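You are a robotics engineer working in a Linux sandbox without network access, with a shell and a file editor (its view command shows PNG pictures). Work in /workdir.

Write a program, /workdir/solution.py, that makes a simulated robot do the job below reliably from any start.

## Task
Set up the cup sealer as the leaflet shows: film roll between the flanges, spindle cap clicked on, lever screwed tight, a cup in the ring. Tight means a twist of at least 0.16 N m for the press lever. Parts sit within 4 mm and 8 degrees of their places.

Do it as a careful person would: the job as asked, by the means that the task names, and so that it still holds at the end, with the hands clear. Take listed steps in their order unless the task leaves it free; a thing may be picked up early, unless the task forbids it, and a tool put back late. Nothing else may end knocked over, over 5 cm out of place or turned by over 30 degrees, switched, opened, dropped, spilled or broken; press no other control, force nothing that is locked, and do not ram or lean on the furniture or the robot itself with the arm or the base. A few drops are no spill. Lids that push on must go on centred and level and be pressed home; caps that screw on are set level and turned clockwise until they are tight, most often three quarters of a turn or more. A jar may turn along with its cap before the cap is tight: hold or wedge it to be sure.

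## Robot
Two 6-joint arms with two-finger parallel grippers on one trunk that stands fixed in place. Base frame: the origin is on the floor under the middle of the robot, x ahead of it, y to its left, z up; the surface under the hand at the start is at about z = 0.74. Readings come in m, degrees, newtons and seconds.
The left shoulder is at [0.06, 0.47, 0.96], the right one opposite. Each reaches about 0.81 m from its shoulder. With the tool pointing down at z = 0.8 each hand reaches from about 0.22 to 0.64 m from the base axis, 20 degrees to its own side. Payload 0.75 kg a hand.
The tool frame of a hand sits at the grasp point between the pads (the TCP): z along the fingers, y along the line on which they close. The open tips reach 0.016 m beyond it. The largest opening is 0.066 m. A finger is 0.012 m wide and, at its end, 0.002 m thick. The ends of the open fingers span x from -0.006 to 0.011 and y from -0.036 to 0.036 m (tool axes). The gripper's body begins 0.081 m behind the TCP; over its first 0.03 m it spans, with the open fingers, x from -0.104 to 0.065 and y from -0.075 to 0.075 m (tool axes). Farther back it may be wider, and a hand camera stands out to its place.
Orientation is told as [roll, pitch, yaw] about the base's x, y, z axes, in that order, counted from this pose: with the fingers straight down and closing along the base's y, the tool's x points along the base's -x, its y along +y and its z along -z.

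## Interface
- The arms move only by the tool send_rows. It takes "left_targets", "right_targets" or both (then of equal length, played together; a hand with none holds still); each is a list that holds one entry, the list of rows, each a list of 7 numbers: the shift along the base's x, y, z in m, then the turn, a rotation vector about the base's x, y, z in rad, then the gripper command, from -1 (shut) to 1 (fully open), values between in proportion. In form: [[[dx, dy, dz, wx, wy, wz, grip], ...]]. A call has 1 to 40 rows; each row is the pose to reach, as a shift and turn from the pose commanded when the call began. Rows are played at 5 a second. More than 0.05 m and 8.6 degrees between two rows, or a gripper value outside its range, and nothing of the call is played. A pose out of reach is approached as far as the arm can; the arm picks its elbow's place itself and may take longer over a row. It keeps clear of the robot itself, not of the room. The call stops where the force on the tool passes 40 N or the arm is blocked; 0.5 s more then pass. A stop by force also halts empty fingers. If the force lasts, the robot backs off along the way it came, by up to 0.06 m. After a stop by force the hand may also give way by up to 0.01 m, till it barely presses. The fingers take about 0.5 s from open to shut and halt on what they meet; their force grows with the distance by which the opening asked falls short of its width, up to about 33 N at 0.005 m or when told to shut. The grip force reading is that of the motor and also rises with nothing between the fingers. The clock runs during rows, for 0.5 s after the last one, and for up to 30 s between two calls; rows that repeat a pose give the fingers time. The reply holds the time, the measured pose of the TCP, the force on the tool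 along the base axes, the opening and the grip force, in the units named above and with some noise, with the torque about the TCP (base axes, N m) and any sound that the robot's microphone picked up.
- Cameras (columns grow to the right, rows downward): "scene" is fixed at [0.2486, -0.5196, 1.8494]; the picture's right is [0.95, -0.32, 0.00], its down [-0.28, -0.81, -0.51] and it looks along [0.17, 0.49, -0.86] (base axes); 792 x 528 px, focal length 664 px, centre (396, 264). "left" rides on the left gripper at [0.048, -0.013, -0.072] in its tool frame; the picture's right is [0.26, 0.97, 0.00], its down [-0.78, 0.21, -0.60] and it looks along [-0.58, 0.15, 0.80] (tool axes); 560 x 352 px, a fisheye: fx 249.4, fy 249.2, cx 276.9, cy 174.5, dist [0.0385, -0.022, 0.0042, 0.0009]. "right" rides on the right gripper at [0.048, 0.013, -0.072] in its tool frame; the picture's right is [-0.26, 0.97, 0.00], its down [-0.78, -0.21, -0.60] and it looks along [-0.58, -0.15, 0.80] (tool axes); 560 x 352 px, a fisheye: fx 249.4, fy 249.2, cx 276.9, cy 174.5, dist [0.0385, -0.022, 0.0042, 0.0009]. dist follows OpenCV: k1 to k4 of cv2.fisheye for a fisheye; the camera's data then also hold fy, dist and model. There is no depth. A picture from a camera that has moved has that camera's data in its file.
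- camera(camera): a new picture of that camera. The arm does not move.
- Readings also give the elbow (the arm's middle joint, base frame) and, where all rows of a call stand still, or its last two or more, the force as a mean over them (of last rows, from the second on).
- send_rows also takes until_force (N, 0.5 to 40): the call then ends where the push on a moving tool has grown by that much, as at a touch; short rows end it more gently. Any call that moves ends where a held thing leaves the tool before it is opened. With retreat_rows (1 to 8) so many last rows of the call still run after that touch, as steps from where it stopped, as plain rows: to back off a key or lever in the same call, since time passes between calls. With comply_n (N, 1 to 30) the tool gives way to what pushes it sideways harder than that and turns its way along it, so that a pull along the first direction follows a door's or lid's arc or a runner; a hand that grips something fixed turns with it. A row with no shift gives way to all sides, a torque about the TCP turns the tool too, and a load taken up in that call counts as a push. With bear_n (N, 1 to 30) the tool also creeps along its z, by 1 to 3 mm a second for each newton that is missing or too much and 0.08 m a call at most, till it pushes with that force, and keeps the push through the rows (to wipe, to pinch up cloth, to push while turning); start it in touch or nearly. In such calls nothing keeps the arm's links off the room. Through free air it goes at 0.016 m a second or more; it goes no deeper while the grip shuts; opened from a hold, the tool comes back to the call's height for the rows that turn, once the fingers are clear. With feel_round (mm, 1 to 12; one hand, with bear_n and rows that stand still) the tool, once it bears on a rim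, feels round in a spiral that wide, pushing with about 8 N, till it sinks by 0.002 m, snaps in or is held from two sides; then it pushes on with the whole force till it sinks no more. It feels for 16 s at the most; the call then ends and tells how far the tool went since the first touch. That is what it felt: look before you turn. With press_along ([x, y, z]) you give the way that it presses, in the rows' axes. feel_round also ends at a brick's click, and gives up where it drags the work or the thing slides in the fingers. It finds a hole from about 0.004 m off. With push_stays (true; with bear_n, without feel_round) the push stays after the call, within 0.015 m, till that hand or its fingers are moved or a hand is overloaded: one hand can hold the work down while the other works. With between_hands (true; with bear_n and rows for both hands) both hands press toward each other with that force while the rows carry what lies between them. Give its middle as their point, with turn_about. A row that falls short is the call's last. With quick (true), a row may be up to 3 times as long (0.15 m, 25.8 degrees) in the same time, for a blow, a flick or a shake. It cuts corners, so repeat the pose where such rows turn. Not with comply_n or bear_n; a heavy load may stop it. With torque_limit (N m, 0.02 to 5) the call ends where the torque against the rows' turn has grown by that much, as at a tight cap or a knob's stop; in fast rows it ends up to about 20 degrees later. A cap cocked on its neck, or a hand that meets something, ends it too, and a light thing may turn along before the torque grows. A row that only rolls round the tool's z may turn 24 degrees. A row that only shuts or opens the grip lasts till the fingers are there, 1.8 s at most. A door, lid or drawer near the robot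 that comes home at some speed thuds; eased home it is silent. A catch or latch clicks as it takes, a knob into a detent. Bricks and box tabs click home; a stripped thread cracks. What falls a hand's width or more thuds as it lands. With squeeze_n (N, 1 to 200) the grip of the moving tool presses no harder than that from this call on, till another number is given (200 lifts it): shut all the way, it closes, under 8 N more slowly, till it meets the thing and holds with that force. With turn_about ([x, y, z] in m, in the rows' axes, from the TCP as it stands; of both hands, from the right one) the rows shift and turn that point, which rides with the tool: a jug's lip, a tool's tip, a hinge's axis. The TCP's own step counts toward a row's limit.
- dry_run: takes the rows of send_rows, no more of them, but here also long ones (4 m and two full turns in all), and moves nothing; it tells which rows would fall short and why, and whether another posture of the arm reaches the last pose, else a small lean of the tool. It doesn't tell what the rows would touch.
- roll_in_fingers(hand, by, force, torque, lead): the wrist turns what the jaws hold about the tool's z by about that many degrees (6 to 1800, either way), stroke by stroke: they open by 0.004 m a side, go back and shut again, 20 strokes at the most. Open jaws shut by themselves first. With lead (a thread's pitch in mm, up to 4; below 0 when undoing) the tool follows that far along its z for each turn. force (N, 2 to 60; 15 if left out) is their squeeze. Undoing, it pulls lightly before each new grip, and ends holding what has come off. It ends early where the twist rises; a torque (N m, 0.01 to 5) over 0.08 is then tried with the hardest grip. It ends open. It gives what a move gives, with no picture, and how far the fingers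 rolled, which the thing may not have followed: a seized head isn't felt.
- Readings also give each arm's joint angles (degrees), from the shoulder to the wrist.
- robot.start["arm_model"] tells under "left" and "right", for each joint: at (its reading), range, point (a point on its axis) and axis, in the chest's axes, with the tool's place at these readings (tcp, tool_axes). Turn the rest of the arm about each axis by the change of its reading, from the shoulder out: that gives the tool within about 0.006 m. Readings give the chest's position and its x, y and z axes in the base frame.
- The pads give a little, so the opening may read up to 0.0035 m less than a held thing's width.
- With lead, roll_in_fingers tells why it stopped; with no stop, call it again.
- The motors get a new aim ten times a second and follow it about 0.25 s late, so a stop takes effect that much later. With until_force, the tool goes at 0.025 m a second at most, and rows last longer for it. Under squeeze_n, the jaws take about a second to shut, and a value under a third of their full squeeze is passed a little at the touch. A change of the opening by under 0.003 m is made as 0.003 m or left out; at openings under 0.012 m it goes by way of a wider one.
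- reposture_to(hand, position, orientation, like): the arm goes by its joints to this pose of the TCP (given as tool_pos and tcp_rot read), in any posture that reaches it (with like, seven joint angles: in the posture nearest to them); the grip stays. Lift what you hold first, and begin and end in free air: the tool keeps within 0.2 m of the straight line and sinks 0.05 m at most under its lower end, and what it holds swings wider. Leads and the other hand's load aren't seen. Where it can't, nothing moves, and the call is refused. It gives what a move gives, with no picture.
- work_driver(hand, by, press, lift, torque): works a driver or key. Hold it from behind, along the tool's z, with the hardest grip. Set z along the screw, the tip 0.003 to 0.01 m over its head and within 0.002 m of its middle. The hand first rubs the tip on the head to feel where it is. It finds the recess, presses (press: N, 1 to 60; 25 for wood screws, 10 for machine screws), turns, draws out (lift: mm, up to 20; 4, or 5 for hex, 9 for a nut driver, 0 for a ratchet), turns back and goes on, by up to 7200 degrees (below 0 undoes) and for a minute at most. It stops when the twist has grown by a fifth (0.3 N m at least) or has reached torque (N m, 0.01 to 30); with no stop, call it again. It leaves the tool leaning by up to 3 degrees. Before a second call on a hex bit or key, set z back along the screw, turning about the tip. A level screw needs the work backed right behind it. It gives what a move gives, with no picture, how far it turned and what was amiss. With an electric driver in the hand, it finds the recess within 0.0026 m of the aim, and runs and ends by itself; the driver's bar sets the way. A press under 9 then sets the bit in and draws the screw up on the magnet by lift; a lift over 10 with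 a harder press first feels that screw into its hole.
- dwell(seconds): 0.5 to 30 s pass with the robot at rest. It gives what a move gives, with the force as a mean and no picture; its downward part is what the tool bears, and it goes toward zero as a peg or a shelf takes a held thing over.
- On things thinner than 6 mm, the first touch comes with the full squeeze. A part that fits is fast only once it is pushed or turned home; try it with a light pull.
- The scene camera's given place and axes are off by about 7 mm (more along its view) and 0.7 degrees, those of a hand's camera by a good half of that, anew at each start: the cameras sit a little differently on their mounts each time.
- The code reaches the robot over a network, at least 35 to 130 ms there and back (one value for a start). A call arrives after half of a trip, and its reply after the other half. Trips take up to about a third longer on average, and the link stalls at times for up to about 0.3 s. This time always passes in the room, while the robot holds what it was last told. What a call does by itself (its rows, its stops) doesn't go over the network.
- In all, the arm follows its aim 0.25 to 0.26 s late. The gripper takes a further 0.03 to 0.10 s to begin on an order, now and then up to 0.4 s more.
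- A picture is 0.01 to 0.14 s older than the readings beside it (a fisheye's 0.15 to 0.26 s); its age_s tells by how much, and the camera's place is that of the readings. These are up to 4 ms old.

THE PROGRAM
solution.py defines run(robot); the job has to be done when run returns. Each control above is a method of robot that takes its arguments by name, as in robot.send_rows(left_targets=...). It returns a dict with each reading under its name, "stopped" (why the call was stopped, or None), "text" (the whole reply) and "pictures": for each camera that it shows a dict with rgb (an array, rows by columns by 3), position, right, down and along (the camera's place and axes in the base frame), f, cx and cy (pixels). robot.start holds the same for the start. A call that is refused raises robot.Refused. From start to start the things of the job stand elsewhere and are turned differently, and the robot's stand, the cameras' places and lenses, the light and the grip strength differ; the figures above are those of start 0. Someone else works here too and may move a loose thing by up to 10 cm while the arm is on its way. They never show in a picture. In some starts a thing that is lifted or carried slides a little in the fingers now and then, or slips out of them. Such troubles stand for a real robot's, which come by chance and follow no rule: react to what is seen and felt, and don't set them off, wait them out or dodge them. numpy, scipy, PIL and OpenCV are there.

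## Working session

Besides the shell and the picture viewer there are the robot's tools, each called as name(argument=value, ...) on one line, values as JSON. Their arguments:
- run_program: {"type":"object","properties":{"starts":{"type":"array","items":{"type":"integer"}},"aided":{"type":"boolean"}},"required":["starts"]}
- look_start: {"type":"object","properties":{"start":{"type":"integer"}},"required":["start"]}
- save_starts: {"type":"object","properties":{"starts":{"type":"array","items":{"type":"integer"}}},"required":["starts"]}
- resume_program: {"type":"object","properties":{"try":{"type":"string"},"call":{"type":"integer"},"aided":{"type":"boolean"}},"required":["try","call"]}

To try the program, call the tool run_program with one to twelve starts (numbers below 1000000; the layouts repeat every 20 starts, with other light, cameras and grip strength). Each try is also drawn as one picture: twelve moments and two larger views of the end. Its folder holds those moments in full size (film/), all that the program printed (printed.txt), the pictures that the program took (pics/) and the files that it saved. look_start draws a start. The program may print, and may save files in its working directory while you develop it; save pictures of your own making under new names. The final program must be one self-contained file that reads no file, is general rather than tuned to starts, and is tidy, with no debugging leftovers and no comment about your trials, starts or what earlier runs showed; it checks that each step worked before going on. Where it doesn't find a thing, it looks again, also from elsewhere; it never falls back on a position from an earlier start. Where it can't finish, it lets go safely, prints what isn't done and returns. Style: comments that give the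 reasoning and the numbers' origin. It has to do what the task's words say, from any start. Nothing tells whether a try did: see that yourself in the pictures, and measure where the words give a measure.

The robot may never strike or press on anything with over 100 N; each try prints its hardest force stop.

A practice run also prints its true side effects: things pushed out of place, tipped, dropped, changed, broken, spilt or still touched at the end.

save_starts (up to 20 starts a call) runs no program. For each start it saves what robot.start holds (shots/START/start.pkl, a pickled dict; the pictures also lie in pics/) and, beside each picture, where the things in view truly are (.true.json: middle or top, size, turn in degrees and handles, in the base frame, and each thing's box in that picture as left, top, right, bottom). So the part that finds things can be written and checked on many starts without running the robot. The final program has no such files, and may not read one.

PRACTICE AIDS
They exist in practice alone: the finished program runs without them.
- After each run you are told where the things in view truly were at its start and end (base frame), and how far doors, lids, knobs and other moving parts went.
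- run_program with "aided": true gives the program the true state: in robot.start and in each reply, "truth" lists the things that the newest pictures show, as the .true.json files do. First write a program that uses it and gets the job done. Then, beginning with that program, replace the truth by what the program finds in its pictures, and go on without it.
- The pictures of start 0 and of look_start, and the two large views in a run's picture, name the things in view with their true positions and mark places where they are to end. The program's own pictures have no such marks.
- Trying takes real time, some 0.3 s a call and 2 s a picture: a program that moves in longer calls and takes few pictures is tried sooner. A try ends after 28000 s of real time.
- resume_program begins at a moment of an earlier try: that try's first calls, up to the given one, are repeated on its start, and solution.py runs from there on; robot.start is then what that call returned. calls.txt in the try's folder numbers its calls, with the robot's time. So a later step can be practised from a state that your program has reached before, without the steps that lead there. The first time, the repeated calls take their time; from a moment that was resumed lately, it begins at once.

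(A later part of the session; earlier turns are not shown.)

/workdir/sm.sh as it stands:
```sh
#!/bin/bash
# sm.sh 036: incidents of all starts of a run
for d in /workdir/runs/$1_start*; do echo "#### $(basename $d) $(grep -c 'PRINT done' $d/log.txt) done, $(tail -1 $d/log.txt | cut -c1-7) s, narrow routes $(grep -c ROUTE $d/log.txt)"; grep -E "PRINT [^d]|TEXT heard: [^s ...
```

run_program(starts=[61,74,62,63,66,67,76,77,78,79])

```text
start 61: the program ran to its end; ended at 1634 s after 581 calls; force stops 0; side effects: none; picture: runs/045_start61/film.png
truly, at the start (base frame, m): orange flange middle [0.48, -0.182, 0.788], turned 108.0 degrees; orange flange middle [0.505, -0.261, 0.788], turned 108.0 degrees; film roll middle [0.322, -0.186, 0.776], turned -149.0 degrees; steel roller middle [0.652, 0.228, 0.766], turned 91.0 degrees; blue winder middle [0.543, 0.309, 0.766], turned 86.0 degrees; drip pan middle [0.309, 0.501, 0.756], turned -53.0 degrees; cup ring middle [0.308, 0.267, 0.75], turned -91.0 degrees; plastic cup middle [0.444, 0.193, 0.792], turned -102.0 degrees; spindle cap middle [0.352, -0.325, 0.768], turned -112.0 degrees; press lever middle [0.51, 0.543, 0.753], turned -70.0 degrees; roll rest middle [0.322, -0.186, 0.746], turned -59.0 degrees; cap rest middle [0.352, -0.325, 0.746], turned -112.0 degrees; flange rest middle [0.493, -0.222, 0.753], turned -72.0 degrees
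truly, at the end (base frame, m): orange flange middle [0.565, 0.119, 1.054], turned -180.0 degrees; orange flange middle [0.565, -0.032, 1.054], turned 0.0 degrees; film roll middle [0.565, 0.044, 1.054], turned 0.0 degrees; steel roller middle [0.394, 0.049, 0.905], turned 0.0 degrees; blue winder middle [0.43, 0.041, 1.012], turned 0.0 degrees; drip pan middle [0.32, 0.05, 0.771], turned -90.0 degrees; cup ring middle [0.322, 0.051, 0.88], turned 116.0 degrees; plastic cup middle [0.322, 0.05, 0.84], turned -127.0 degrees; spindle cap middle [0.565, -0.056, 1.055], turned 0.0 degrees; press lever middle [0.478, 0.05, 1.09], turned 147.0 degrees; lever block middle [0.44, 0.43, 0.765], turned -90.0 degrees; cap rest middle [0.352, -0.325, 0.746], turned -112.0 degrees

start 74: the program ran to its end; ended at 2104 s after 716 calls; force stops 2, the hardest at 48 N; side effects: none; picture: runs/045_start74/film.png
truly, at the start (base frame, m): orange flange middle [0.501, -0.072, 0.788], turned 88.0 degrees; orange flange middle [0.498, -0.154, 0.788], turned 88.0 degrees; film roll middle [0.38, -0.151, 0.776], turned -177.0 degrees; steel roller middle [0.72, 0.277, 0.766], turned 155.0 degrees; blue winder middle [0.578, 0.335, 0.766], turned 79.0 degrees; drip pan middle [0.423, 0.508, 0.756], turned -67.0 degrees; cup ring middle [0.326, 0.301, 0.75], turned 39.0 degrees; plastic cup middle [0.48, 0.32, 0.792], turned -90.0 degrees; spindle cap middle [0.355, -0.277, 0.768], turned -124.0 degrees; press lever middle [0.553, 0.51, 0.844], turned -88.0 degrees; roll rest middle [0.38, -0.151, 0.746], turned -88.0 degrees; cap rest middle [0.355, -0.276, 0.746], turned -124.0 degrees; flange rest middle [0.5, -0.113, 0.753], turned -92.0 degrees
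truly, at the end (base frame, m): orange flange middle [0.615, 0.169, 1.054], turned -180.0 degrees; orange flange middle [0.427, -0.059, 0.755], turned -94.0 degrees; film roll middle [0.615, 0.094, 1.054], turned 0.0 degrees; steel roller middle [0.445, 0.1, 0.905], turned 0.0 degrees; blue winder middle [0.481, 0.09, 1.012], turned 0.0 degrees; drip pan middle [0.37, 0.101, 0.771], turned -90.0 degrees; cup ring middle [0.372, 0.101, 0.88], turned 158.0 degrees; plastic cup middle [0.372, 0.102, 0.84], turned 76.0 degrees; spindle cap middle [0.615, -0.006, 1.055], turned 180.0 degrees; press lever middle [0.528, 0.1, 1.09], turned 141.0 degrees

start 62: the program ran to its end; ended at 2008 s after 902 calls; force stops 0; side effects: none; picture: runs/045_start62/film.png
truly, at the start (base frame, m): orange flange middle [0.53, -0.248, 0.788], turned 118.0 degrees; orange flange middle [0.569, -0.321, 0.788], turned 118.0 degrees; film roll middle [0.325, -0.262, 0.776], turned 142.0 degrees; steel roller middle [0.633, 0.25, 0.766], turned 74.0 degrees; blue winder middle [0.575, 0.229, 0.767], turned 1.0 degrees; drip pan middle [0.358, 0.479, 0.756], turned -41.0 degrees; cup ring middle [0.333, 0.187, 0.75], turned -101.0 degrees; plastic cup middle [0.48, 0.22, 0.792], turned -90.0 degrees; spindle cap middle [0.434, -0.428, 0.768], turned -72.0 degrees; press lever middle [0.54, 0.325, 0.753], turned 163.0 degrees; roll rest middle [0.325, -0.262, 0.746], turned -129.0 degrees
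truly, at the end (base frame, m): orange flange middle [0.615, 0.069, 1.054], turned -180.0 degrees; orange flange middle [0.615, -0.081, 1.054], turned 0.0 degrees; film roll middle [0.615, -0.006, 1.054], turned 0.0 degrees; steel roller middle [0.444, -0.001, 0.905], turned 0.0 degrees; blue winder middle [0.48, -0.01, 1.012], turned 0.0 degrees; drip pan middle [0.37, -0.001, 0.771], turned -90.0 degrees; cup ring middle [0.372, 0.001, 0.88], turned -86.0 degrees; plastic cup middle [0.372, 0.002, 0.84], turned -65.0 degrees; spindle cap middle [0.615, -0.106, 1.055], turned 0.0 degrees; press lever middle [0.528, 0.0, 1.09], turned 77.0 degrees; cap rest middle [0.434, -0.428, 0.746], turned -72.0 degrees

start 63: the program ran to its end; ended at 1652 s after 566 calls; force stops 0; side effects: none; picture: runs/045_start63/film.png
truly, at the start (base frame, m): orange flange middle [0.555, -0.161, 0.788], turned 56.0 degrees; orange flange middle [0.509, -0.229, 0.788], turned 56.0 degrees; film roll middle [0.351, -0.153, 0.776], turned -169.0 degrees; steel roller middle [0.657, 0.29, 0.766], turned 34.0 degrees; blue winder middle [0.565, 0.346, 0.766], turned 90.0 degrees; drip pan middle [0.324, 0.476, 0.756], turned -67.0 degrees; cup ring middle [0.339, 0.298, 0.75], turned -99.0 degrees; plastic cup middle [0.48, 0.32, 0.792], turned -90.0 degrees; spindle cap middle [0.356, -0.337, 0.768], turned -70.0 degrees; press lever middle [0.476, 0.394, 0.753], turned -47.0 degrees; roll rest middle [0.351, -0.153, 0.746], turned -80.0 degrees
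truly, at the end (base frame, m): orange flange middle [0.615, 0.169, 1.054], turned 180.0 degrees; orange flange middle [0.615, 0.018, 1.054], turned 0.0 degrees; film roll middle [0.615, 0.094, 1.054], turned 0.0 degrees; steel roller middle [0.445, 0.1, 0.905], turned 0.0 degrees; blue winder middle [0.481, 0.091, 1.012], turned 0.0 degrees; drip pan middle [0.37, 0.101, 0.771], turned -90.0 degrees; cup ring middle [0.371, 0.101, 0.88], turned -92.0 degrees; plastic cup middle [0.372, 0.1, 0.84], turned -28.0 degrees; spindle cap middle [0.615, -0.006, 1.055], turned 0.0 degrees; press lever middle [0.528, 0.1, 1.09], turned -160.0 degrees; cap rest middle [0.356, -0.337, 0.746], turned -70.0 degrees; lever block middle [0.49, 0.48, 0.765], turned -90.0 degrees

start 66: the program ran to its end; ended at 1677 s after 585 calls; force stops 0; side effects: none; picture: runs/045_start66/film.png
truly, at the start (base frame, m): orange flange middle [0.52, -0.135, 0.788], turned 106.0 degrees; orange flange middle [0.542, -0.215, 0.788], turned 106.0 degrees; film roll middle [0.383, -0.14, 0.776], turned 152.0 degrees; steel roller middle [0.724, 0.3, 0.766], turned 62.0 degrees; blue winder middle [0.618, 0.327, 0.766], turned 63.0 degrees; drip pan middle [0.348, 0.488, 0.756], turned 57.0 degrees; cup ring middle [0.331, 0.285, 0.75], turned -76.0 degrees; plastic cup middle [0.493, 0.313, 0.792], turned -91.0 degrees; spindle cap middle [0.445, -0.284, 0.768], turned -95.0 degrees; press lever middle [0.536, 0.584, 0.753], turned -174.0 degrees; roll rest middle [0.383, -0.14, 0.746], turned -119.0 degrees
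truly, at the end (base frame, m): orange flange middle [0.615, 0.169, 1.054], turned -180.0 degrees; orange flange middle [0.615, 0.018, 1.054], turned -1.0 degrees; film roll middle [0.615, 0.094, 1.054], turned 0.0 degrees; steel roller middle [0.444, 0.099, 0.905], turned 0.0 degrees; blue winder middle [0.481, 0.09, 1.012], turned 0.0 degrees; drip pan middle [0.37, 0.101, 0.771], turned -90.0 degrees; cup ring middle [0.372, 0.101, 0.88], turned 22.0 degrees; plastic cup middle [0.372, 0.1, 0.84], turned -95.0 degrees; spindle cap middle [0.615, -0.006, 1.055], turned 0.0 degrees; press lever middle [0.528, 0.1, 1.09], turned -160.0 degrees; lever block middle [0.49, 0.48, 0.765], turned -90.0 degrees

start 67: the program ran to its end; ended at 1755 s after 656 calls; force stops 0; side effects: none; picture: runs/045_start67/film.png
truly, at the start (base frame, m): orange flange middle [0.551, -0.196, 0.788], turned 109.0 degrees; orange flange middle [0.579, -0.274, 0.788], turned 109.0 degrees; film roll middle [0.433, -0.2, 0.776], turned -170.0 degrees; steel roller middle [0.688, 0.289, 0.766], turned 115.0 degrees; blue winder middle [0.578, 0.26, 0.766], turned 172.0 degrees; drip pan middle [0.323, 0.47, 0.756], turned -173.0 degrees; cup ring middle [0.332, 0.28, 0.75], turned -111.0 degrees; plastic cup middle [0.485, 0.29, 0.792], turned -86.0 degrees; spindle cap middle [0.377, -0.316, 0.768], turned -116.0 degrees; press lever middle [0.46, 0.5, 0.753], turned -110.0 degrees; roll rest middle [0.433, -0.2, 0.746], turned -80.0 degrees
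truly, at the end (base frame, m): orange flange middle [0.615, 0.119, 1.054], turned -180.0 degrees; orange flange middle [0.615, -0.032, 1.054], turned 1.0 degrees; film roll middle [0.615, 0.044, 1.054], turned 0.0 degrees; steel roller middle [0.444, 0.049, 0.905], turned 0.0 degrees; blue winder middle [0.48, 0.04, 1.012], turned 0.0 degrees; drip pan middle [0.37, 0.051, 0.771], turned -90.0 degrees; cup ring middle [0.372, 0.051, 0.88], turned 119.0 degrees; plastic cup middle [0.371, 0.049, 0.84], turned -127.0 degrees; spindle cap middle [0.615, -0.056, 1.055], turned 0.0 degrees; press lever middle [0.528, 0.05, 1.09], turned 158.0 degrees; cap rest middle [0.377, -0.315, 0.746], turned -117.0 degrees

start 76: the program ran to its end; ended at 1826 s after 685 calls; force stops 2, the hardest at 51 N; side effects: none; picture: runs/045_start76/film.png
truly, at the start (base frame, m): orange flange middle [0.495, -0.098, 0.788], turned 50.0 degrees; orange flange middle [0.442, -0.161, 0.788], turned 50.0 degrees; film roll middle [0.31, -0.153, 0.776], turned -165.0 degrees; steel roller middle [0.688, 0.307, 0.766], turned 135.0 degrees; blue winder middle [0.577, 0.318, 0.766], turned 96.0 degrees; drip pan middle [0.353, 0.561, 0.756], turned -164.0 degrees; cup ring middle [0.338, 0.29, 0.75], turned -70.0 degrees; plastic cup middle [0.477, 0.339, 0.792], turned 176.0 degrees; spindle cap middle [0.349, -0.334, 0.768], turned -106.0 degrees; press lever middle [0.579, 0.546, 0.753], turned 176.0 degrees; roll rest middle [0.31, -0.153, 0.746], turned -75.0 degrees; flange rest middle [0.469, -0.129, 0.753], turned -130.0 degrees
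truly, at the end (base frame, m): orange flange middle [0.615, 0.169, 1.054], turned 180.0 degrees; orange flange middle [0.615, 0.019, 1.054], turned 0.0 degrees; film roll middle [0.615, 0.094, 1.054], turned 0.0 degrees; steel roller middle [0.444, 0.101, 0.905], turned 0.0 degrees; blue winder middle [0.48, 0.09, 1.012], turned 0.0 degrees; drip pan middle [0.37, 0.101, 0.771], turned -90.0 degrees; cup ring middle [0.371, 0.101, 0.88], turned -48.0 degrees; plastic cup middle [0.37, 0.101, 0.84], turned -23.0 degrees; spindle cap middle [0.615, -0.006, 1.055], turned 0.0 degrees; press lever middle [0.528, 0.1, 1.09], turned -160.0 degrees; cap rest middle [0.349, -0.333, 0.746], turned -105.0 degrees; lever block middle [0.49, 0.48, 0.765], turned -90.0 degrees

start 77: the program ran to its end; ended at 1560 s after 538 calls; force stops 0; side effects: none; picture: runs/045_start77/film.png
truly, at the start (base frame, m): orange flange middle [0.472, -0.062, 0.788], turned 113.0 degrees; orange flange middle [0.504, -0.138, 0.788], turned 113.0 degrees; film roll middle [0.344, -0.104, 0.776], turned -162.0 degrees; steel roller middle [0.666, 0.325, 0.766], turned 87.0 degrees; blue winder middle [0.59, 0.32, 0.766], turned 83.0 degrees; drip pan middle [0.325, 0.501, 0.756], turned -12.0 degrees; cup ring middle [0.331, 0.27, 0.75], turned -83.0 degrees; plastic cup middle [0.472, 0.315, 0.792], turned -79.0 degrees; spindle cap middle [0.47, -0.329, 0.768], turned -108.0 degrees; press lever middle [0.507, 0.549, 0.753], turned -52.0 degrees; roll rest middle [0.344, -0.104, 0.746], turned -73.0 degrees; flange rest middle [0.488, -0.1, 0.753], turned -67.0 degrees
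truly, at the end (base frame, m): orange flange middle [0.615, 0.169, 1.054], turned -180.0 degrees; orange flange middle [0.615, 0.018, 1.054], turned 0.0 degrees; film roll middle [0.615, 0.094, 1.054], turned 0.0 degrees; steel roller middle [0.445, 0.1, 0.905], turned 0.0 degrees; blue winder middle [0.48, 0.09, 1.012], turned 0.0 degrees; drip pan middle [0.37, 0.101, 0.771], turned -90.0 degrees; cup ring middle [0.372, 0.101, 0.88], turned -30.0 degrees; plastic cup middle [0.371, 0.1, 0.84], turned 56.0 degrees; spindle cap middle [0.615, -0.006, 1.055], turned 0.0 degrees; press lever middle [0.528, 0.1, 1.09], turned -160.0 degrees; lever block middle [0.49, 0.48, 0.765], turned -90.0 degrees

start 78: the program ran to its end; ended at 1648 s after 614 calls; force stops 0; side effects: none; picture: runs/045_start78/film.png
truly, at the start (base frame, m): orange flange middle [0.565, -0.204, 0.788], turned 91.0 degrees; orange flange middle [0.566, -0.286, 0.788], turned 91.0 degrees; film roll middle [0.42, -0.123, 0.776], turned -140.0 degrees; steel roller middle [0.681, 0.271, 0.766], turned 62.0 degrees; blue winder middle [0.598, 0.33, 0.766], turned 90.0 degrees; drip pan middle [0.338, 0.459, 0.756], turned 7.0 degrees; cup ring middle [0.333, 0.222, 0.75], turned -95.0 degrees; plastic cup middle [0.475, 0.228, 0.792], turned 163.0 degrees; spindle cap middle [0.434, -0.238, 0.768], turned -56.0 degrees; press lever middle [0.584, 0.547, 0.753], turned 138.0 degrees; roll rest middle [0.419, -0.123, 0.746], turned -51.0 degrees; cap rest middle [0.434, -0.237, 0.746], turned -56.0 degrees
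truly, at the end (base frame, m): orange flange middle [0.615, 0.119, 1.054], turned 180.0 degrees; orange flange middle [0.615, -0.031, 1.054], turned 0.0 degrees; film roll middle [0.615, 0.044, 1.054], turned 0.0 degrees; steel roller middle [0.444, 0.049, 0.905], turned 0.0 degrees; blue winder middle [0.481, 0.041, 1.012], turned 0.0 degrees; drip pan middle [0.37, 0.051, 0.771], turned -90.0 degrees; cup ring middle [0.371, 0.05, 0.88], turned -52.0 degrees; plastic cup middle [0.371, 0.051, 0.84], turned -154.0 degrees; spindle cap middle [0.615, -0.056, 1.055], turned 0.0 degrees; press lever middle [0.528, 0.05, 1.09], turned -171.0 degrees; lever block middle [0.49, 0.43, 0.765], turned -90.0 degrees

start 79: the program ran to its end; ended at 1564 s after 547 calls; force stops 0; side effects: none; picture: runs/045_start79/film.png
truly, at the start (base frame, m): orange flange middle [0.499, -0.147, 0.788], turned 125.0 degrees; orange flange middle [0.547, -0.214, 0.788], turned 125.0 degrees; film roll middle [0.332, -0.152, 0.776], turned -151.0 degrees; steel roller middle [0.648, 0.323, 0.766], turned 120.0 degrees; blue winder middle [0.573, 0.314, 0.766], turned 85.0 degrees; drip pan middle [0.332, 0.473, 0.756], turned 43.0 degrees; cup ring middle [0.331, 0.318, 0.75], turned -78.0 degrees; plastic cup middle [0.471, 0.282, 0.792], turned -94.0 degrees; spindle cap middle [0.411, -0.355, 0.768], turned -55.0 degrees; press lever middle [0.496, 0.42, 0.753], turned -60.0 degrees; roll rest middle [0.332, -0.152, 0.746], turned -62.0 degrees
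truly, at the end (base frame, m): orange flange middle [0.615, 0.169, 1.054], turned -180.0 degrees; orange flange middle [0.615, 0.019, 1.054], turned 0.0 degrees; film roll middle [0.615, 0.094, 1.054], turned 0.0 degrees; steel roller middle [0.444, 0.1, 0.905], turned 0.0 degrees; blue winder middle [0.48, 0.09, 1.012], turned 0.0 degrees; drip pan middle [0.37, 0.099, 0.771], turned -90.0 degrees; cup ring middle [0.372, 0.101, 0.88], turned 120.0 degrees; plastic cup middle [0.372, 0.101, 0.84], turned -141.0 degrees; spindle cap middle [0.615, -0.006, 1.055], turned 0.0 degrees; press lever middle [0.528, 0.1, 1.09], turned 30.0 degrees; lever block middle [0.49, 0.48, 0.765], turned -90.0 degrees; cap rest middle [0.412, -0.354, 0.746], turned -55.0 degrees
```

```bash
cd /workdir; ./sm.sh 045 200 12; awk '/===== outer flange/,/===== roller/' runs/045_start74/log.txt | cut -c1-170 | grep -vE "travel|settle" | head -90
```

```text
#### 045_start61 10 done, 1634.4  s, narrow routes 2
#### 045_start62 10 done, 2008.0  s, narrow routes 1
#### 045_start63 10 done, 1651.6  s, narrow routes 0
 624.5 PRINT roller: the roller is not where it was | close_fit<pick<bring<install
 647.6 PRINT roller: the roller is not where it was | close_fit<pick<bring<install
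#### 045_start66 10 done, 1676.6  s, narrow routes 0
#### 045_start67 10 done, 1755.2  s, narrow routes 0
#### 045_start74 10 done, 2104.4  s, narrow routes 0
 246.7 PRINT inner flange: the left arm was stopped: stopped in row 11 (left hand): the force on the tool passed its limit at 40 N ;  | send<follow<trace<wiggle<g<slide<g<slide_on<finish<install
 726.2   TEXT heard: thud
 730.3   TEXT heard: thud
 749.5 PRINT cap: the cap isn't seen where it was put | measure<g<finish<install
#### 045_start76 10 done, 1825.5  s, narrow routes 0
 254.4 PRINT inner flange: the left arm was stopped: stopped in row 6 (left hand): the force on the tool passed its limit at 40 N ;  | send<follow<trace<line<g<slide<g<slide_on<finish<install
#### 045_start77 10 done, 1559.5  s, narrow routes 2
#### 045_start78 10 done, 1647.5  s, narrow routes 1
#### 045_start79 10 done, 1564.2  s, narrow routes 0
 487.4 ===== outer flange
 487.4 choose outer flange 1.05 right 1 p [-5.1  0.9 20.1] z [ 0.6 -0.1 -0.8]
 504.5   fit f071 fit<close_fit share 0.69 agree 0.69 (0.69/157) z [ 0.4 -0.  -0.1  0.3 -0.2  0.5] sealer 0.74/173
 504.5 choose outer flange 1.05 right 1 p [-5.1  0.9 20.1] z [ 0.6 -0.1 -0.8]
 512.1   fit f072 fit<close_fit share 0.74 agree 0.73 (0.69/157 0.77/226) z [ 0.2 -0.   0.  -0.3 -0.2  0.2] sealer 0.74/173 0.70/182
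 514.5   line r err [-0.1 -1.1  0.1] F [-5.2 -1.1 -0.4] q [  15.   45.   87.   65.   61. -109.]
 514.5   fit f073 fit<close_fit share 0.74 agree 0.73 (0.69/157 0.77/226 0.74/234) z [ 0.1 -0.   0.1 -0.1 -0.1 -0. ] sealer 0.74/173 0.70/182 0.73/187
 517.5   line r err [0.3 0.8 0.9] F [-1.   0.5 -0.7] q [  17.   48.   85.   67.   59. -110.]
 522.4   line r err [0.9 0.3 2.5] F [-0.2 -0.3 -0.7] q [  17.   40.   86.   64.   61. -103.]
 522.4   fit f074 check_hold<check_hold share 0.70 agree 0.70 (0.70/236) z [-0.3  0.2 -0.3 -0.5 -0.3 -0.1] sealer 0.73/231
 522.4   HOLD True turn [-0.5  0.5 -0.5] shift [-1.3 -0.3 -0.3]
 561.9   fit f075 check_hold<check_hold share 0.75 agree 0.75 (0.73/239 0.78/140 0.75/136) z [ 0.2 -0.   0.1  0.1 -0.1  0.1] sealer 0.64/94 0.73/96 0.70/137
 561.9   HOLD True turn [ 0.3 -0.   0.2] shift [ 0.4 -0.1  0.1]
 565.0   line r err [-0.6 -0.  -0.2] F [ 0.8  0.2 -0.4] q [ 31.  50.  67. 152.  58.  85.]
 568.0   line r err [-0.  -0.   0.3] F [-1.2 -1.8 -0.1] q [ 33.  52.  64. 153.  55.  84.]
 568.0  enter True depth 10.0
 570.8   line r err [0.2 0.  0.4] F [ 4.5 -0.9 -1.7] q [ 35.  55.  57. 154.  51.  83.]
 570.8  slide to 0.0: short -0.0
 572.0   grip 36.8 force 22.2
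 573.3   grip 49.9 force 0.1
 576.1   line r err [-0.2  2.  -4.8] F [ 2.1  1.8 -1.2] q [ 33.  48.  77. 155.  64.  79.]
 584.4   fit f076 fit<measure share 0.76 agree 0.76 (0.76/198 0.76/140) z [ 0.2 -0.   0.1  0.3 -0.3 -0.7] sealer 0.65/195 0.67/354
 584.4 MEASURE outer flange short 0.8 aside 1.2 tilt 0.4
 584.4 PRINT done: outer flange | 
 584.4 SNAP cap call 190 wall 636 cpu 62 rss 293 MB camera 52 reposture_to 3 send_rows 445
 584.4 ===== cap
 584.4 choose cap 1.01 right 0 p [-8.7 -1.5 10.4] z [1.  0.2 0.2]
 591.5   fit f077 fit<close_fit share 0.75 agree 0.75 (0.75/69) z [ 1.1 -0.7 -0.5  0.6 -0.8 -0.7] sealer -
 591.5 choose cap 1.10 right 0 p [-4.8 -0.9 11.1] z [1.  0.2 0.2]
 598.3   fit f078 fit<close_fit share 0.69 agree 0.69 (0.71/74 0.67/64) z [ 0.9 -0.6 -0.1 -0.   0.4  0.6] sealer - 0.56/44
 600.7   line r err [-0.7 -0.2 -3.7] F [ 4.9  1.8 -1.6] q [ 22.  18. 126.  30.  34. -59.]
 602.6   fit f079 fit<close_fit share 0.67 agree 0.67 (0.68/75 0.69/64 0.65/82) z [ 0.4 -0.3 -0.1  0.1 -0.   0.1] sealer - 0.56/44 0.67/40
 605.7   line r err [-2.4 -0.2 -2.6] F [ 2.4  0.6 -1.8] q [ 23.  22. 127.  36.  29. -64.]
 613.5   line r err [ 0.2 -0.2  1.5] F [-2.  -0.3  0.3] q [ 23.  12. 126.  27.  39. -54.]
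 613.5   fit f080 check_hold<check_hold share 0.78 agree 0.78 (0.78/69) z [-0.  -0.5 -0.3 -0.8 -0.5 -1.2] sealer -
 613.5   HOLD True turn [-0.  -1.6 -0.4] shift [-2.  -0.6 -2.9]
 649.7   fit f081 check_hold<check_hold share 0.68 agree 0.67 (0.71/69 0.66/48 0.64/33) z [-0.1  0.4 -1.   0.2 -0.5 -0.7] sealer - 0.69/102 0.71/141
 649.7   HOLD True turn [-0.2  1.3 -1.4] shift [ 0.6 -0.6 -1.7]
 652.7   line r err [-0.4 -0.1  1.8] F [ 0.  0. -1.] q [ 48.  43.  57. -87.  38.   8.]
 657.0   line r err [ 0.6 -0.5  0.7] F [5.2 6.7 0.4] q [ 49.  46.  51. -83.  39.   3.]
 657.0  enter True depth 9.5
 659.0   line r err [ 2.2 -1.9  1.2] F [4.2 0.3 0.5] q [ 49.  48.  48. -82.  40.   1.]
 669.6  slide to 0.0: short -3.1
 671.0   grip 34.2 force 22.5
 672.4   grip 47.0 force 0.0
 675.1   line r err [ 0.9  1.1 -3.9] F [ 1.4  2.3 -0.8] q [ 53.  36.  67. -91.  41.  13.]
 686.3   fit f082 fit<measure share 0.69 agree 0.68 (0.70/70 0.66/43) z [ 1.8  0.  -1.  -0.9 -2.  -0.8] sealer 0.62/45 0.74/249
 686.3 MEASURE cap short 3.0 aside 0.5 tilt 5.5
 686.3 poke cap right merit 1.20 rating 1.20 short 3 end 0 [0.2 1.  0. ] [0.2 1.  0. ]
 686.3 poke cap left merit -9.00 rating -0.59 short 3 end 0 [ 0.4  0.9 -0.1] [ 0.4  0.9 -0.1]
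 689.9   grip 0.0 force 16.9
 695.9   fit f083 fit<close_fit share 0.73 agree 0.73 (0.71/76 0.69/47 0.80/64) z [-0.1 -0.   0.3 -0.  -0.1 -0.2] sealer 0.62/45 0.74/249 0.72/117
 699.0   line r err [-0.5 -0.1  0.1] F [-2.8 -0.2 -0.5] q [ 21.  45.  61. 102.  58. 100.]
 701.7   line r err [-0.4 -0.2  1.2] F [-3.  -1.7 -1.2] q [ 24.  50.  52. 100.  56. 105.]
 724.4   grip 0.0 force 17.3
 726.2   TEXT heard: thud
 730.3   TEXT heard: thud
 730.3   line r err [ 3.5 -2.7  4.2] F [ 2.7  1.3 -1.3] q [ 18.  42.  67. 103.  62.  97.]
 736.6   fit f084 fit<measure share 0.44 agree 0.43 (0.54/58 0.32/47) z [ 1.  -0.   0.2  2.6  2.   2.3] sealer 0.72/99 0.72/228
 743.6   fit f085 fit<measure share 0.37 agree 0.34 (0.54/55 0.30/43 0.19/38) z [ 0.8 -0.   0.3  1.   0.9  1. ] sealer 0.72/99 0.72/228 0.70/77
 749.5   fit f086 fit<measure share 0.29 agree 0.28 (0.54/55 0.31/42 0.19/37 0.06/47) z [ 0.9 -0.   0.3  1.   0.9  1. ] sealer 0.72/99 0.72/228 0.70/77 0.72/183
 749.5 PRINT cap: the cap isn't seen where it was put | measure<g<finish<install
 762.6   fit f087 fit<<lambda> share 0.37 agree 0.37 (0.47/58 0.26/53) z [-0.   0.  -0.1 -4.7  2.9  2.4] sealer 0.72/181 0.73/214
 762.6   fit f088 fit<<lambda> share 0.38 agree 0.37 (0.50/52 0.25/49) z [-0.4  0.  -0.3 -2.   1.2  1.1] sealer 0.72/181 0.73/214
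 762.6   fit f089 fit<<lambda> share 0.29 agree 0.29 (0.22/61 0.37/47) z [ 1.9 -0.   0.7 -1.5  3.7 -0.4] sealer 0.72/181 0.73/214
 762.6   fit f090 fit<<lambda> share 0.41 agree 0.41 (0.58/40 0.23/36) z [-1.3  0.  -1.  -1.7  2.3  0.7] sealer 0.72/181 0.73/214
 762.6   fit f091 fit<<lambda> share 0.28 agree 0.29 (0.19/74 0.40/59) z [ 1.  -0.   1.2  0.  -2.2 -1.7] sealer 0.72/181 0.73/214
 762.6   fit f092 fit<<lambda> share 0.43 agree 0.42 (0.59/40 0.24/36) z [-1.3  0.  -1.  -1.7  3.1  0.7] sealer 0.72/181 0.73/214
 762.6   adopt f093 6 best agree 0.42 share 0.43 colour 0.09 support 32 [ 603.4    4.6 1059.3]
 762.6 FIND find_in_seat cap False
 778.6   fit f093 fit<search share 0.00 agree 0.00 (0.00/0 0.00/0 0.00/0) z [0. 0. 0. 0. 0. 0.] sealer 0.71/116 0.71/575 0.75/457
 778.6   fit f093 fit<search share 0.00 agree 0.00 (0.00/0 0.00/0 0.00/0) z [0. 0. 0. 0. 0. 0.] sealer 0.71/116 0.71/575 0.75/457
 778.6   fit f093 fit<search share 0.00 agree 0.00 (0.00/0 0.00/0 0.00/0) z [0. 0. 0. 0. 0. 0.] sealer 0.71/116 0.71/575 0.75/457
 778.6   fit f094 fit<search share 0.79 agree 0.79 (0.79/26 0.00/0 0.00/0) z [ 0.6  0.1 -0.   0.3 -1.5 -0.8] sealer 0.75/457 0.71/116 0.71/575
 778.6   fit f094 fit<search share 0.00 agree 0.00 (0.00/0 0.00/0 0.00/0) z [0. 0. 0. 0. 0. 0.] sealer 0.71/116 0.71/575 0.75/457
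 778.6   fit f094 fit<search share 0.00 agree 0.00 (0.00/0 0.00/0 0.00/0) z [0. 0. 0. 0. 0. 0.] sealer 0.71/116 0.71/575 0.75/457
 778.6   finder f095 share 0.75 colour 0.75 score 0.89
 778.6 FIND find_near cap True [ 639.8 -252.3  752.8] [ -0.7   1.6 100. ]
 778.6 choose cap 0.42 right 1 p [-3.5  0.6 18.5] z [ 0.7 -0.1 -0.7]
 801.5   fit f096 fit<close_fit share 0.79 agree 0.79 (0.79/68) z [ 0.2  0.5 -0.   0.1 -0.3 -0.3] sealer -
 801.5 choose cap 0.41 right 1 p [-3.5  0.6 18.5] z [ 0.7 -0.1 -0.7]
 811.3   fit f097 fit<close_fit share 0.79 agree 0.79 (0.78/70 0.80/91) z [ 0.3 -0.4  0.  -0.3  0.3  0.6] sealer - -
 813.7   line r err [ 0.9 -0.4  0.2] F [ 0.2 -0.1 -1. ] q [ 30.  48.  84. -70.  30. -82.]
 813.7   fit f098 fit<close_fit share 0.80 agree 0.79 (0.78/70 0.81/91 0.80/113) z [ 0.2 -0.3 -0.  -0.  -0.   0.2] sealer - - -
 816.6   line r err [-0.5 -0.9 -0.6] F [ 0.9  0.2 -1.3] q [ 29.  52.  80. -72.  28. -81.]
 821.5   line r err [-0.6 -0.7 -1.7] F [ 1.   2.2 -2.5] q [ 29.  44.  81. -62.  30. -92.]
 821.5   fit f099 check_hold<check_hold share 0.79 agree 0.79 (0.79/111) z [0.3 0.2 0.4 0.1 0.3 0.2] sealer -
 821.5   HOLD True turn [0.5 0.6 0.5] shift [0.2 0.3 0.6]
 857.1   fit f100 check_hold<check_hold share 0.81 agree 0.81 (0.81/103 0.00/0 0.00/0) z [ 0.7  1.5  0.6 -0.3 -0.4  0.7] sealer - 0.68/50 0.68/51
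 857.1   HOLD True turn [1.  4.4 0.9] shift [-0.8 -0.4  1.9]
```

```bash
cd /workdir; awk '$1>=857 && $1<960' runs/045_start74/log.txt | cut -c1-170 | grep -vE "travel|settle" | head -24; cat > tmp/stack.py <<'E'
import sys
from PIL import Image
run=sys.argv[1]; scale=float(sys.argv[2])
ims=[Image.open('/workdir/runs/%s/f%03d.jpg'%(run,int(k))) for k in sys.argv[3:]]
W=max(i.width for i in ims); H=sum(i.height for i in ims)
o=Image.new('RGB',(W,H)); y=0
for i in ims: o.paste(i,(0,y)); y+=i.height
o.resize((int(W*scale),int(H*scale)),Image.LANCZOS).save('/workdir/tmp/v.png')
E
python3 tmp/stack.py 045_start74 0.7 83 85 100; grep -h "spindle cap" runs/0{39,40}_start*/*.txt | head -3
```

```text
 857.1   fit f100 check_hold<check_hold share 0.81 agree 0.81 (0.81/103 0.00/0 0.00/0) z [ 0.7  1.5  0.6 -0.3 -0.4  0.7] sealer - 0.68/50 0.68/51
 857.1   HOLD True turn [1.  4.4 0.9] shift [-0.8 -0.4  1.9]
 859.8   line r err [-0.5 -0.2  0.4] F [-0.4  0.1 -1.3] q [ 33.  45.  95. -87.  38. 138.]
 862.1   line r err [0.4 0.2 1.2] F [-0.9 -0.8  0.8] q [ 33.  46.  95. -88.  38. 139.]
 862.1  enter True depth -1.3
 863.7   line r err [1.3 0.6 0.2] F [2.4 2.1 1.1] q [ 33.  47.  95. -88.  38. 139.]
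 863.7  slide to 0.0: short 0.2
 864.9   grip 36.2 force 21.6
 866.2   grip 49.3 force 0.0
 869.2   line r err [-0.6 -0.8 -1.2] F [-0.7 -0.9 -0.8] q [ 38.  38. 103. -84.  41. 139.]
 869.2 choose cap 0.97 right 0 p [-4.8  0.9 11.1] z [ 1.  -0.2  0.2]
 871.8   fit f101 fit<close_fit share 0.80 agree 0.80 (0.80/87) z [-0.1 -0.1 -0.2 -1.3 -1.1 -0.7] sealer -
 871.8 choose cap 1.00 right 0 p [-8.7  1.5 10.4] z [ 1.  -0.2  0.2]
 889.0   fit f102 fit<close_fit share 0.73 agree 0.72 (0.78/88 0.66/66) z [ 0.5  0.8  0.3 -0.3  0.2 -0. ] sealer - 0.70/123
 891.7   line r err [ 0.1 -0.9  0.7] F [-4.2 -0.9 -1.4] q [  13.   55.   55.   15.   73. -143.]
 891.7   fit f103 fit<close_fit share 0.71 agree 0.70 (0.76/88 0.70/64 0.66/83) z [ 0.4  0.7  0.2 -0.2  0.1 -0.1] sealer - 0.70/123 0.74/71
 894.5   line r err [ 0.3 -0.5  0.2] F [ 1.6  0.2 -0.9] q [  13.   58.   53.   17.   73. -144.]
 899.5   line r err [-0.1 -0.8 -2.2] F [ 0.1  1.1 -2.1] q [  13.   53.   52.   16.   79. -142.]
 899.5   fit f104 check_hold<check_hold share 0.76 agree 0.76 (0.76/74) z [-0.  -0.5 -1.2 -0.1 -0.7  0.1] sealer 0.70/91
 899.5   HOLD True turn [-0.1 -1.5 -1.7] shift [-0.2 -0.9  0.3]
 935.9   fit f105 check_hold<check_hold share 0.67 agree 0.66 (0.70/76 0.66/52 0.61/35) z [-0.2  0.4 -1.1  0.1  0.1 -0.4] sealer - 0.68/108 0.74/263
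 935.9   HOLD True turn [0.2 8.8 1.4] shift [-1.4  0.7 -1.8]
 939.1   line r err [ 0.1  0.4 -2.1] F [ 3.2  3.5 -0.6] q [ 46.  38.  66. -96.  29.  15.]
 943.5   line r err [ 0.2 -0.8  1.2] F [-0.8 -0.1 -1.2] q [ 47.  41.  61. -91.  30.  10.]
```

View /workdir/tmp/v.png

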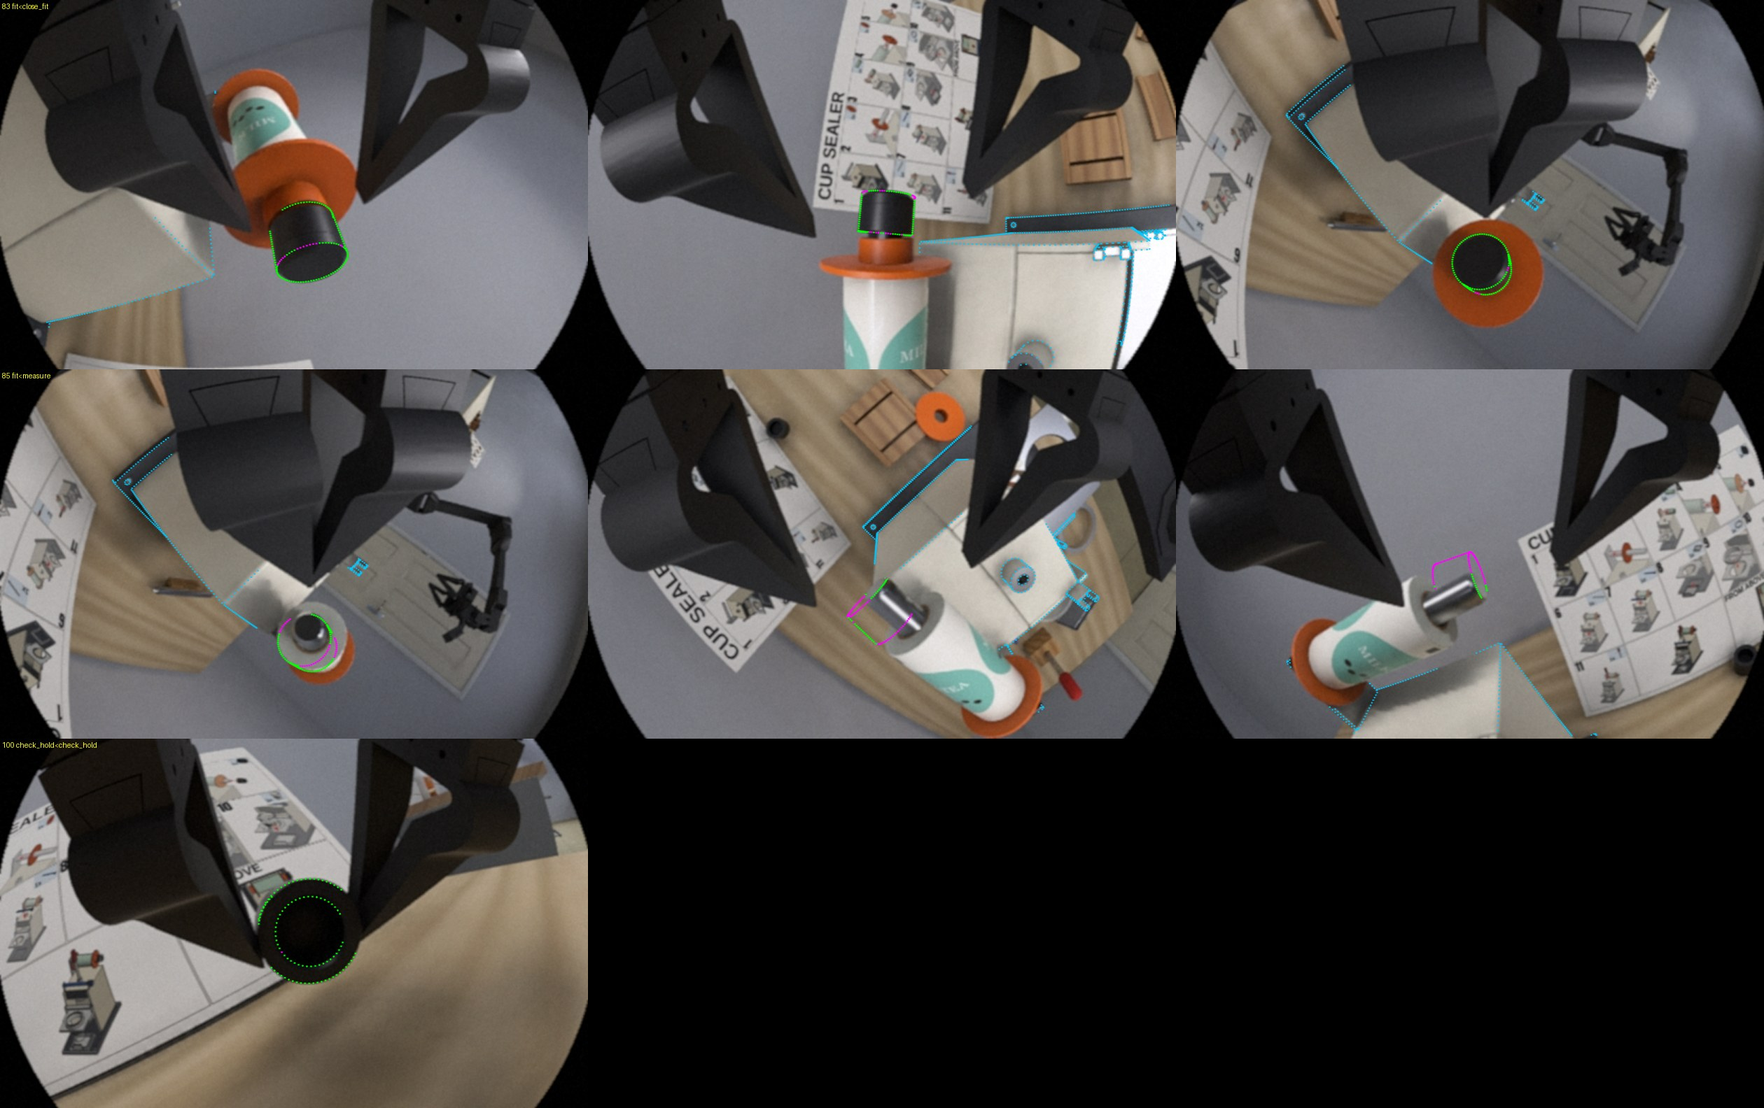

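```bash
cd /workdir; for d in runs/036_start* runs/040_start* runs/043_start* runs/045_start*; do echo -n "$(basename $d): "; awk '/===== cap/,/PRINT done: cap/' $d/log.txt | awk '/ enter /{t=$1} /heard: snap/{printf "SNAP@%.0f ", $1-t} / slide to/{printf "slide(%s,%.0fs) ", $NF, $1-t} /MEASURE/{printf "M(%s/%s/%s) ", $5,$7,$9} /poke cap right/{t=$1; printf "poke "} /thud/{printf "THUD "}'; echo; done
```

```text
036_start27: SNAP@6 slide(-1.5,6s) M(-0.7/1.3/1.9) 
036_start29: SNAP@9 slide(-2.0,9s) M(-0.5/1.4/2.3) 
036_start31: 
036_start32: slide(-3.3,13s) M(2.6/0.2/4.4) poke SNAP@26 M(-0.7/1.4/2.9) 
036_start34: SNAP@9 slide(-1.6,9s) M(0.9/1.2/3.9) 
036_start36: slide(-7.3,12s) M(1.6/0.8/2.5) poke SNAP@20 M(-0.7/0.4/2.3) 
036_start38: slide(-5.0,12s) M(1.2/0.6/4.1) poke SNAP@37 M(-0.9/1.2/1.9) 
036_start39: SNAP@9 slide(-2.7,9s) M(1.0/2.9/2.3) 
040_start40: SNAP@6 slide(-1.5,6s) M(-1.0/1.2/2.8) 
040_start42: SNAP@9 slide(-1.0,9s) M(-0.7/1.0/3.4) 
040_start43: SNAP@5 slide(-1.0,5s) M(0.9/2.6/1.8) 
040_start45: SNAP@13 slide(-5.1,13s) M(-0.9/0.8/2.6) 
040_start47: SNAP@5 slide(-0.4,5s) M(0.6/0.9/3.8) 
040_start49: SNAP@9 slide(-1.7,9s) M(0.7/0.4/4.0) 
040_start51: SNAP@9 slide(-2.2,9s) M(0.5/1.1/1.7) 
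040_start54: SNAP@13 slide(-4.0,13s) M(0.7/0.9/1.4) 
043_start60: SNAP@6 slide(-0.6,6s) M(0.6/1.3/5.2) 
043_start61: SNAP@9 slide(-0.6,9s) M(0.8/1.1/1.1) 
043_start64: SNAP@6 slide(0.0,6s) M(-1.0/0.8/3.3) 
043_start65: SNAP@9 slide(-1.4,9s) M(-0.9/0.8/1.9) 
043_start68: SNAP@5 slide(-0.5,5s) M(-0.9/0.5/3.2) 
043_start70: SNAP@9 slide(-1.8,9s) M(1.0/1.7/1.6) 
043_start71: SNAP@12 slide(-3.3,12s) M(1.0/1.9/1.8) 
043_start73: slide(-7.3,12s) M(1.0/0.6/1.9) poke SNAP@21 M(1.8/0.9/2.7) 
043_start74: slide(-5.1,12s) M(4.0/1.4/5.9) poke SNAP@28 M(2.0/1.5/2.8) 
043_start75: SNAP@9 slide(-1.0,9s) M(0.8/2.5/1.6) 
045_start61: SNAP@9 slide(-0.0,9s) M(0.9/0.4/1.8) 
045_start62: SNAP@13 slide(-2.2,13s) M(0.9/1.3/2.9) 
045_start63: SNAP@6 slide(-0.0,6s) M(-0.2/1.8/1.9) 
045_start66: slide(-4.8,13s) M(2.9/1.6/3.2) poke SNAP@24 M(-0.7/0.9/2.4) 
045_start67: SNAP@9 slide(-1.5,9s) M(-0.1/1.6/2.7) 
045_start74: slide(-3.1,13s) M(3.0/0.5/5.5) poke THUD THUD slide(0.2,2s) slide(-4.7,13s) M(2.2/0.2/5.1) poke SNAP@32 M(2.0/1.1/3.1) 
045_start76: slide(-4.0,13s) M(3.0/2.0/6.2) poke SNAP@23 M(-0.0/0.3/7.6) 
045_start77: SNAP@9 slide(-2.2,9s) M(-1.3/0.9/2.5) 
045_start78: SNAP@13 slide(-3.2,13s) M(-0.5/1.1/2.1) 
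045_start79: SNAP@6 slide(-0.2,6s) M(-0.1/1.7/2.0) 
```

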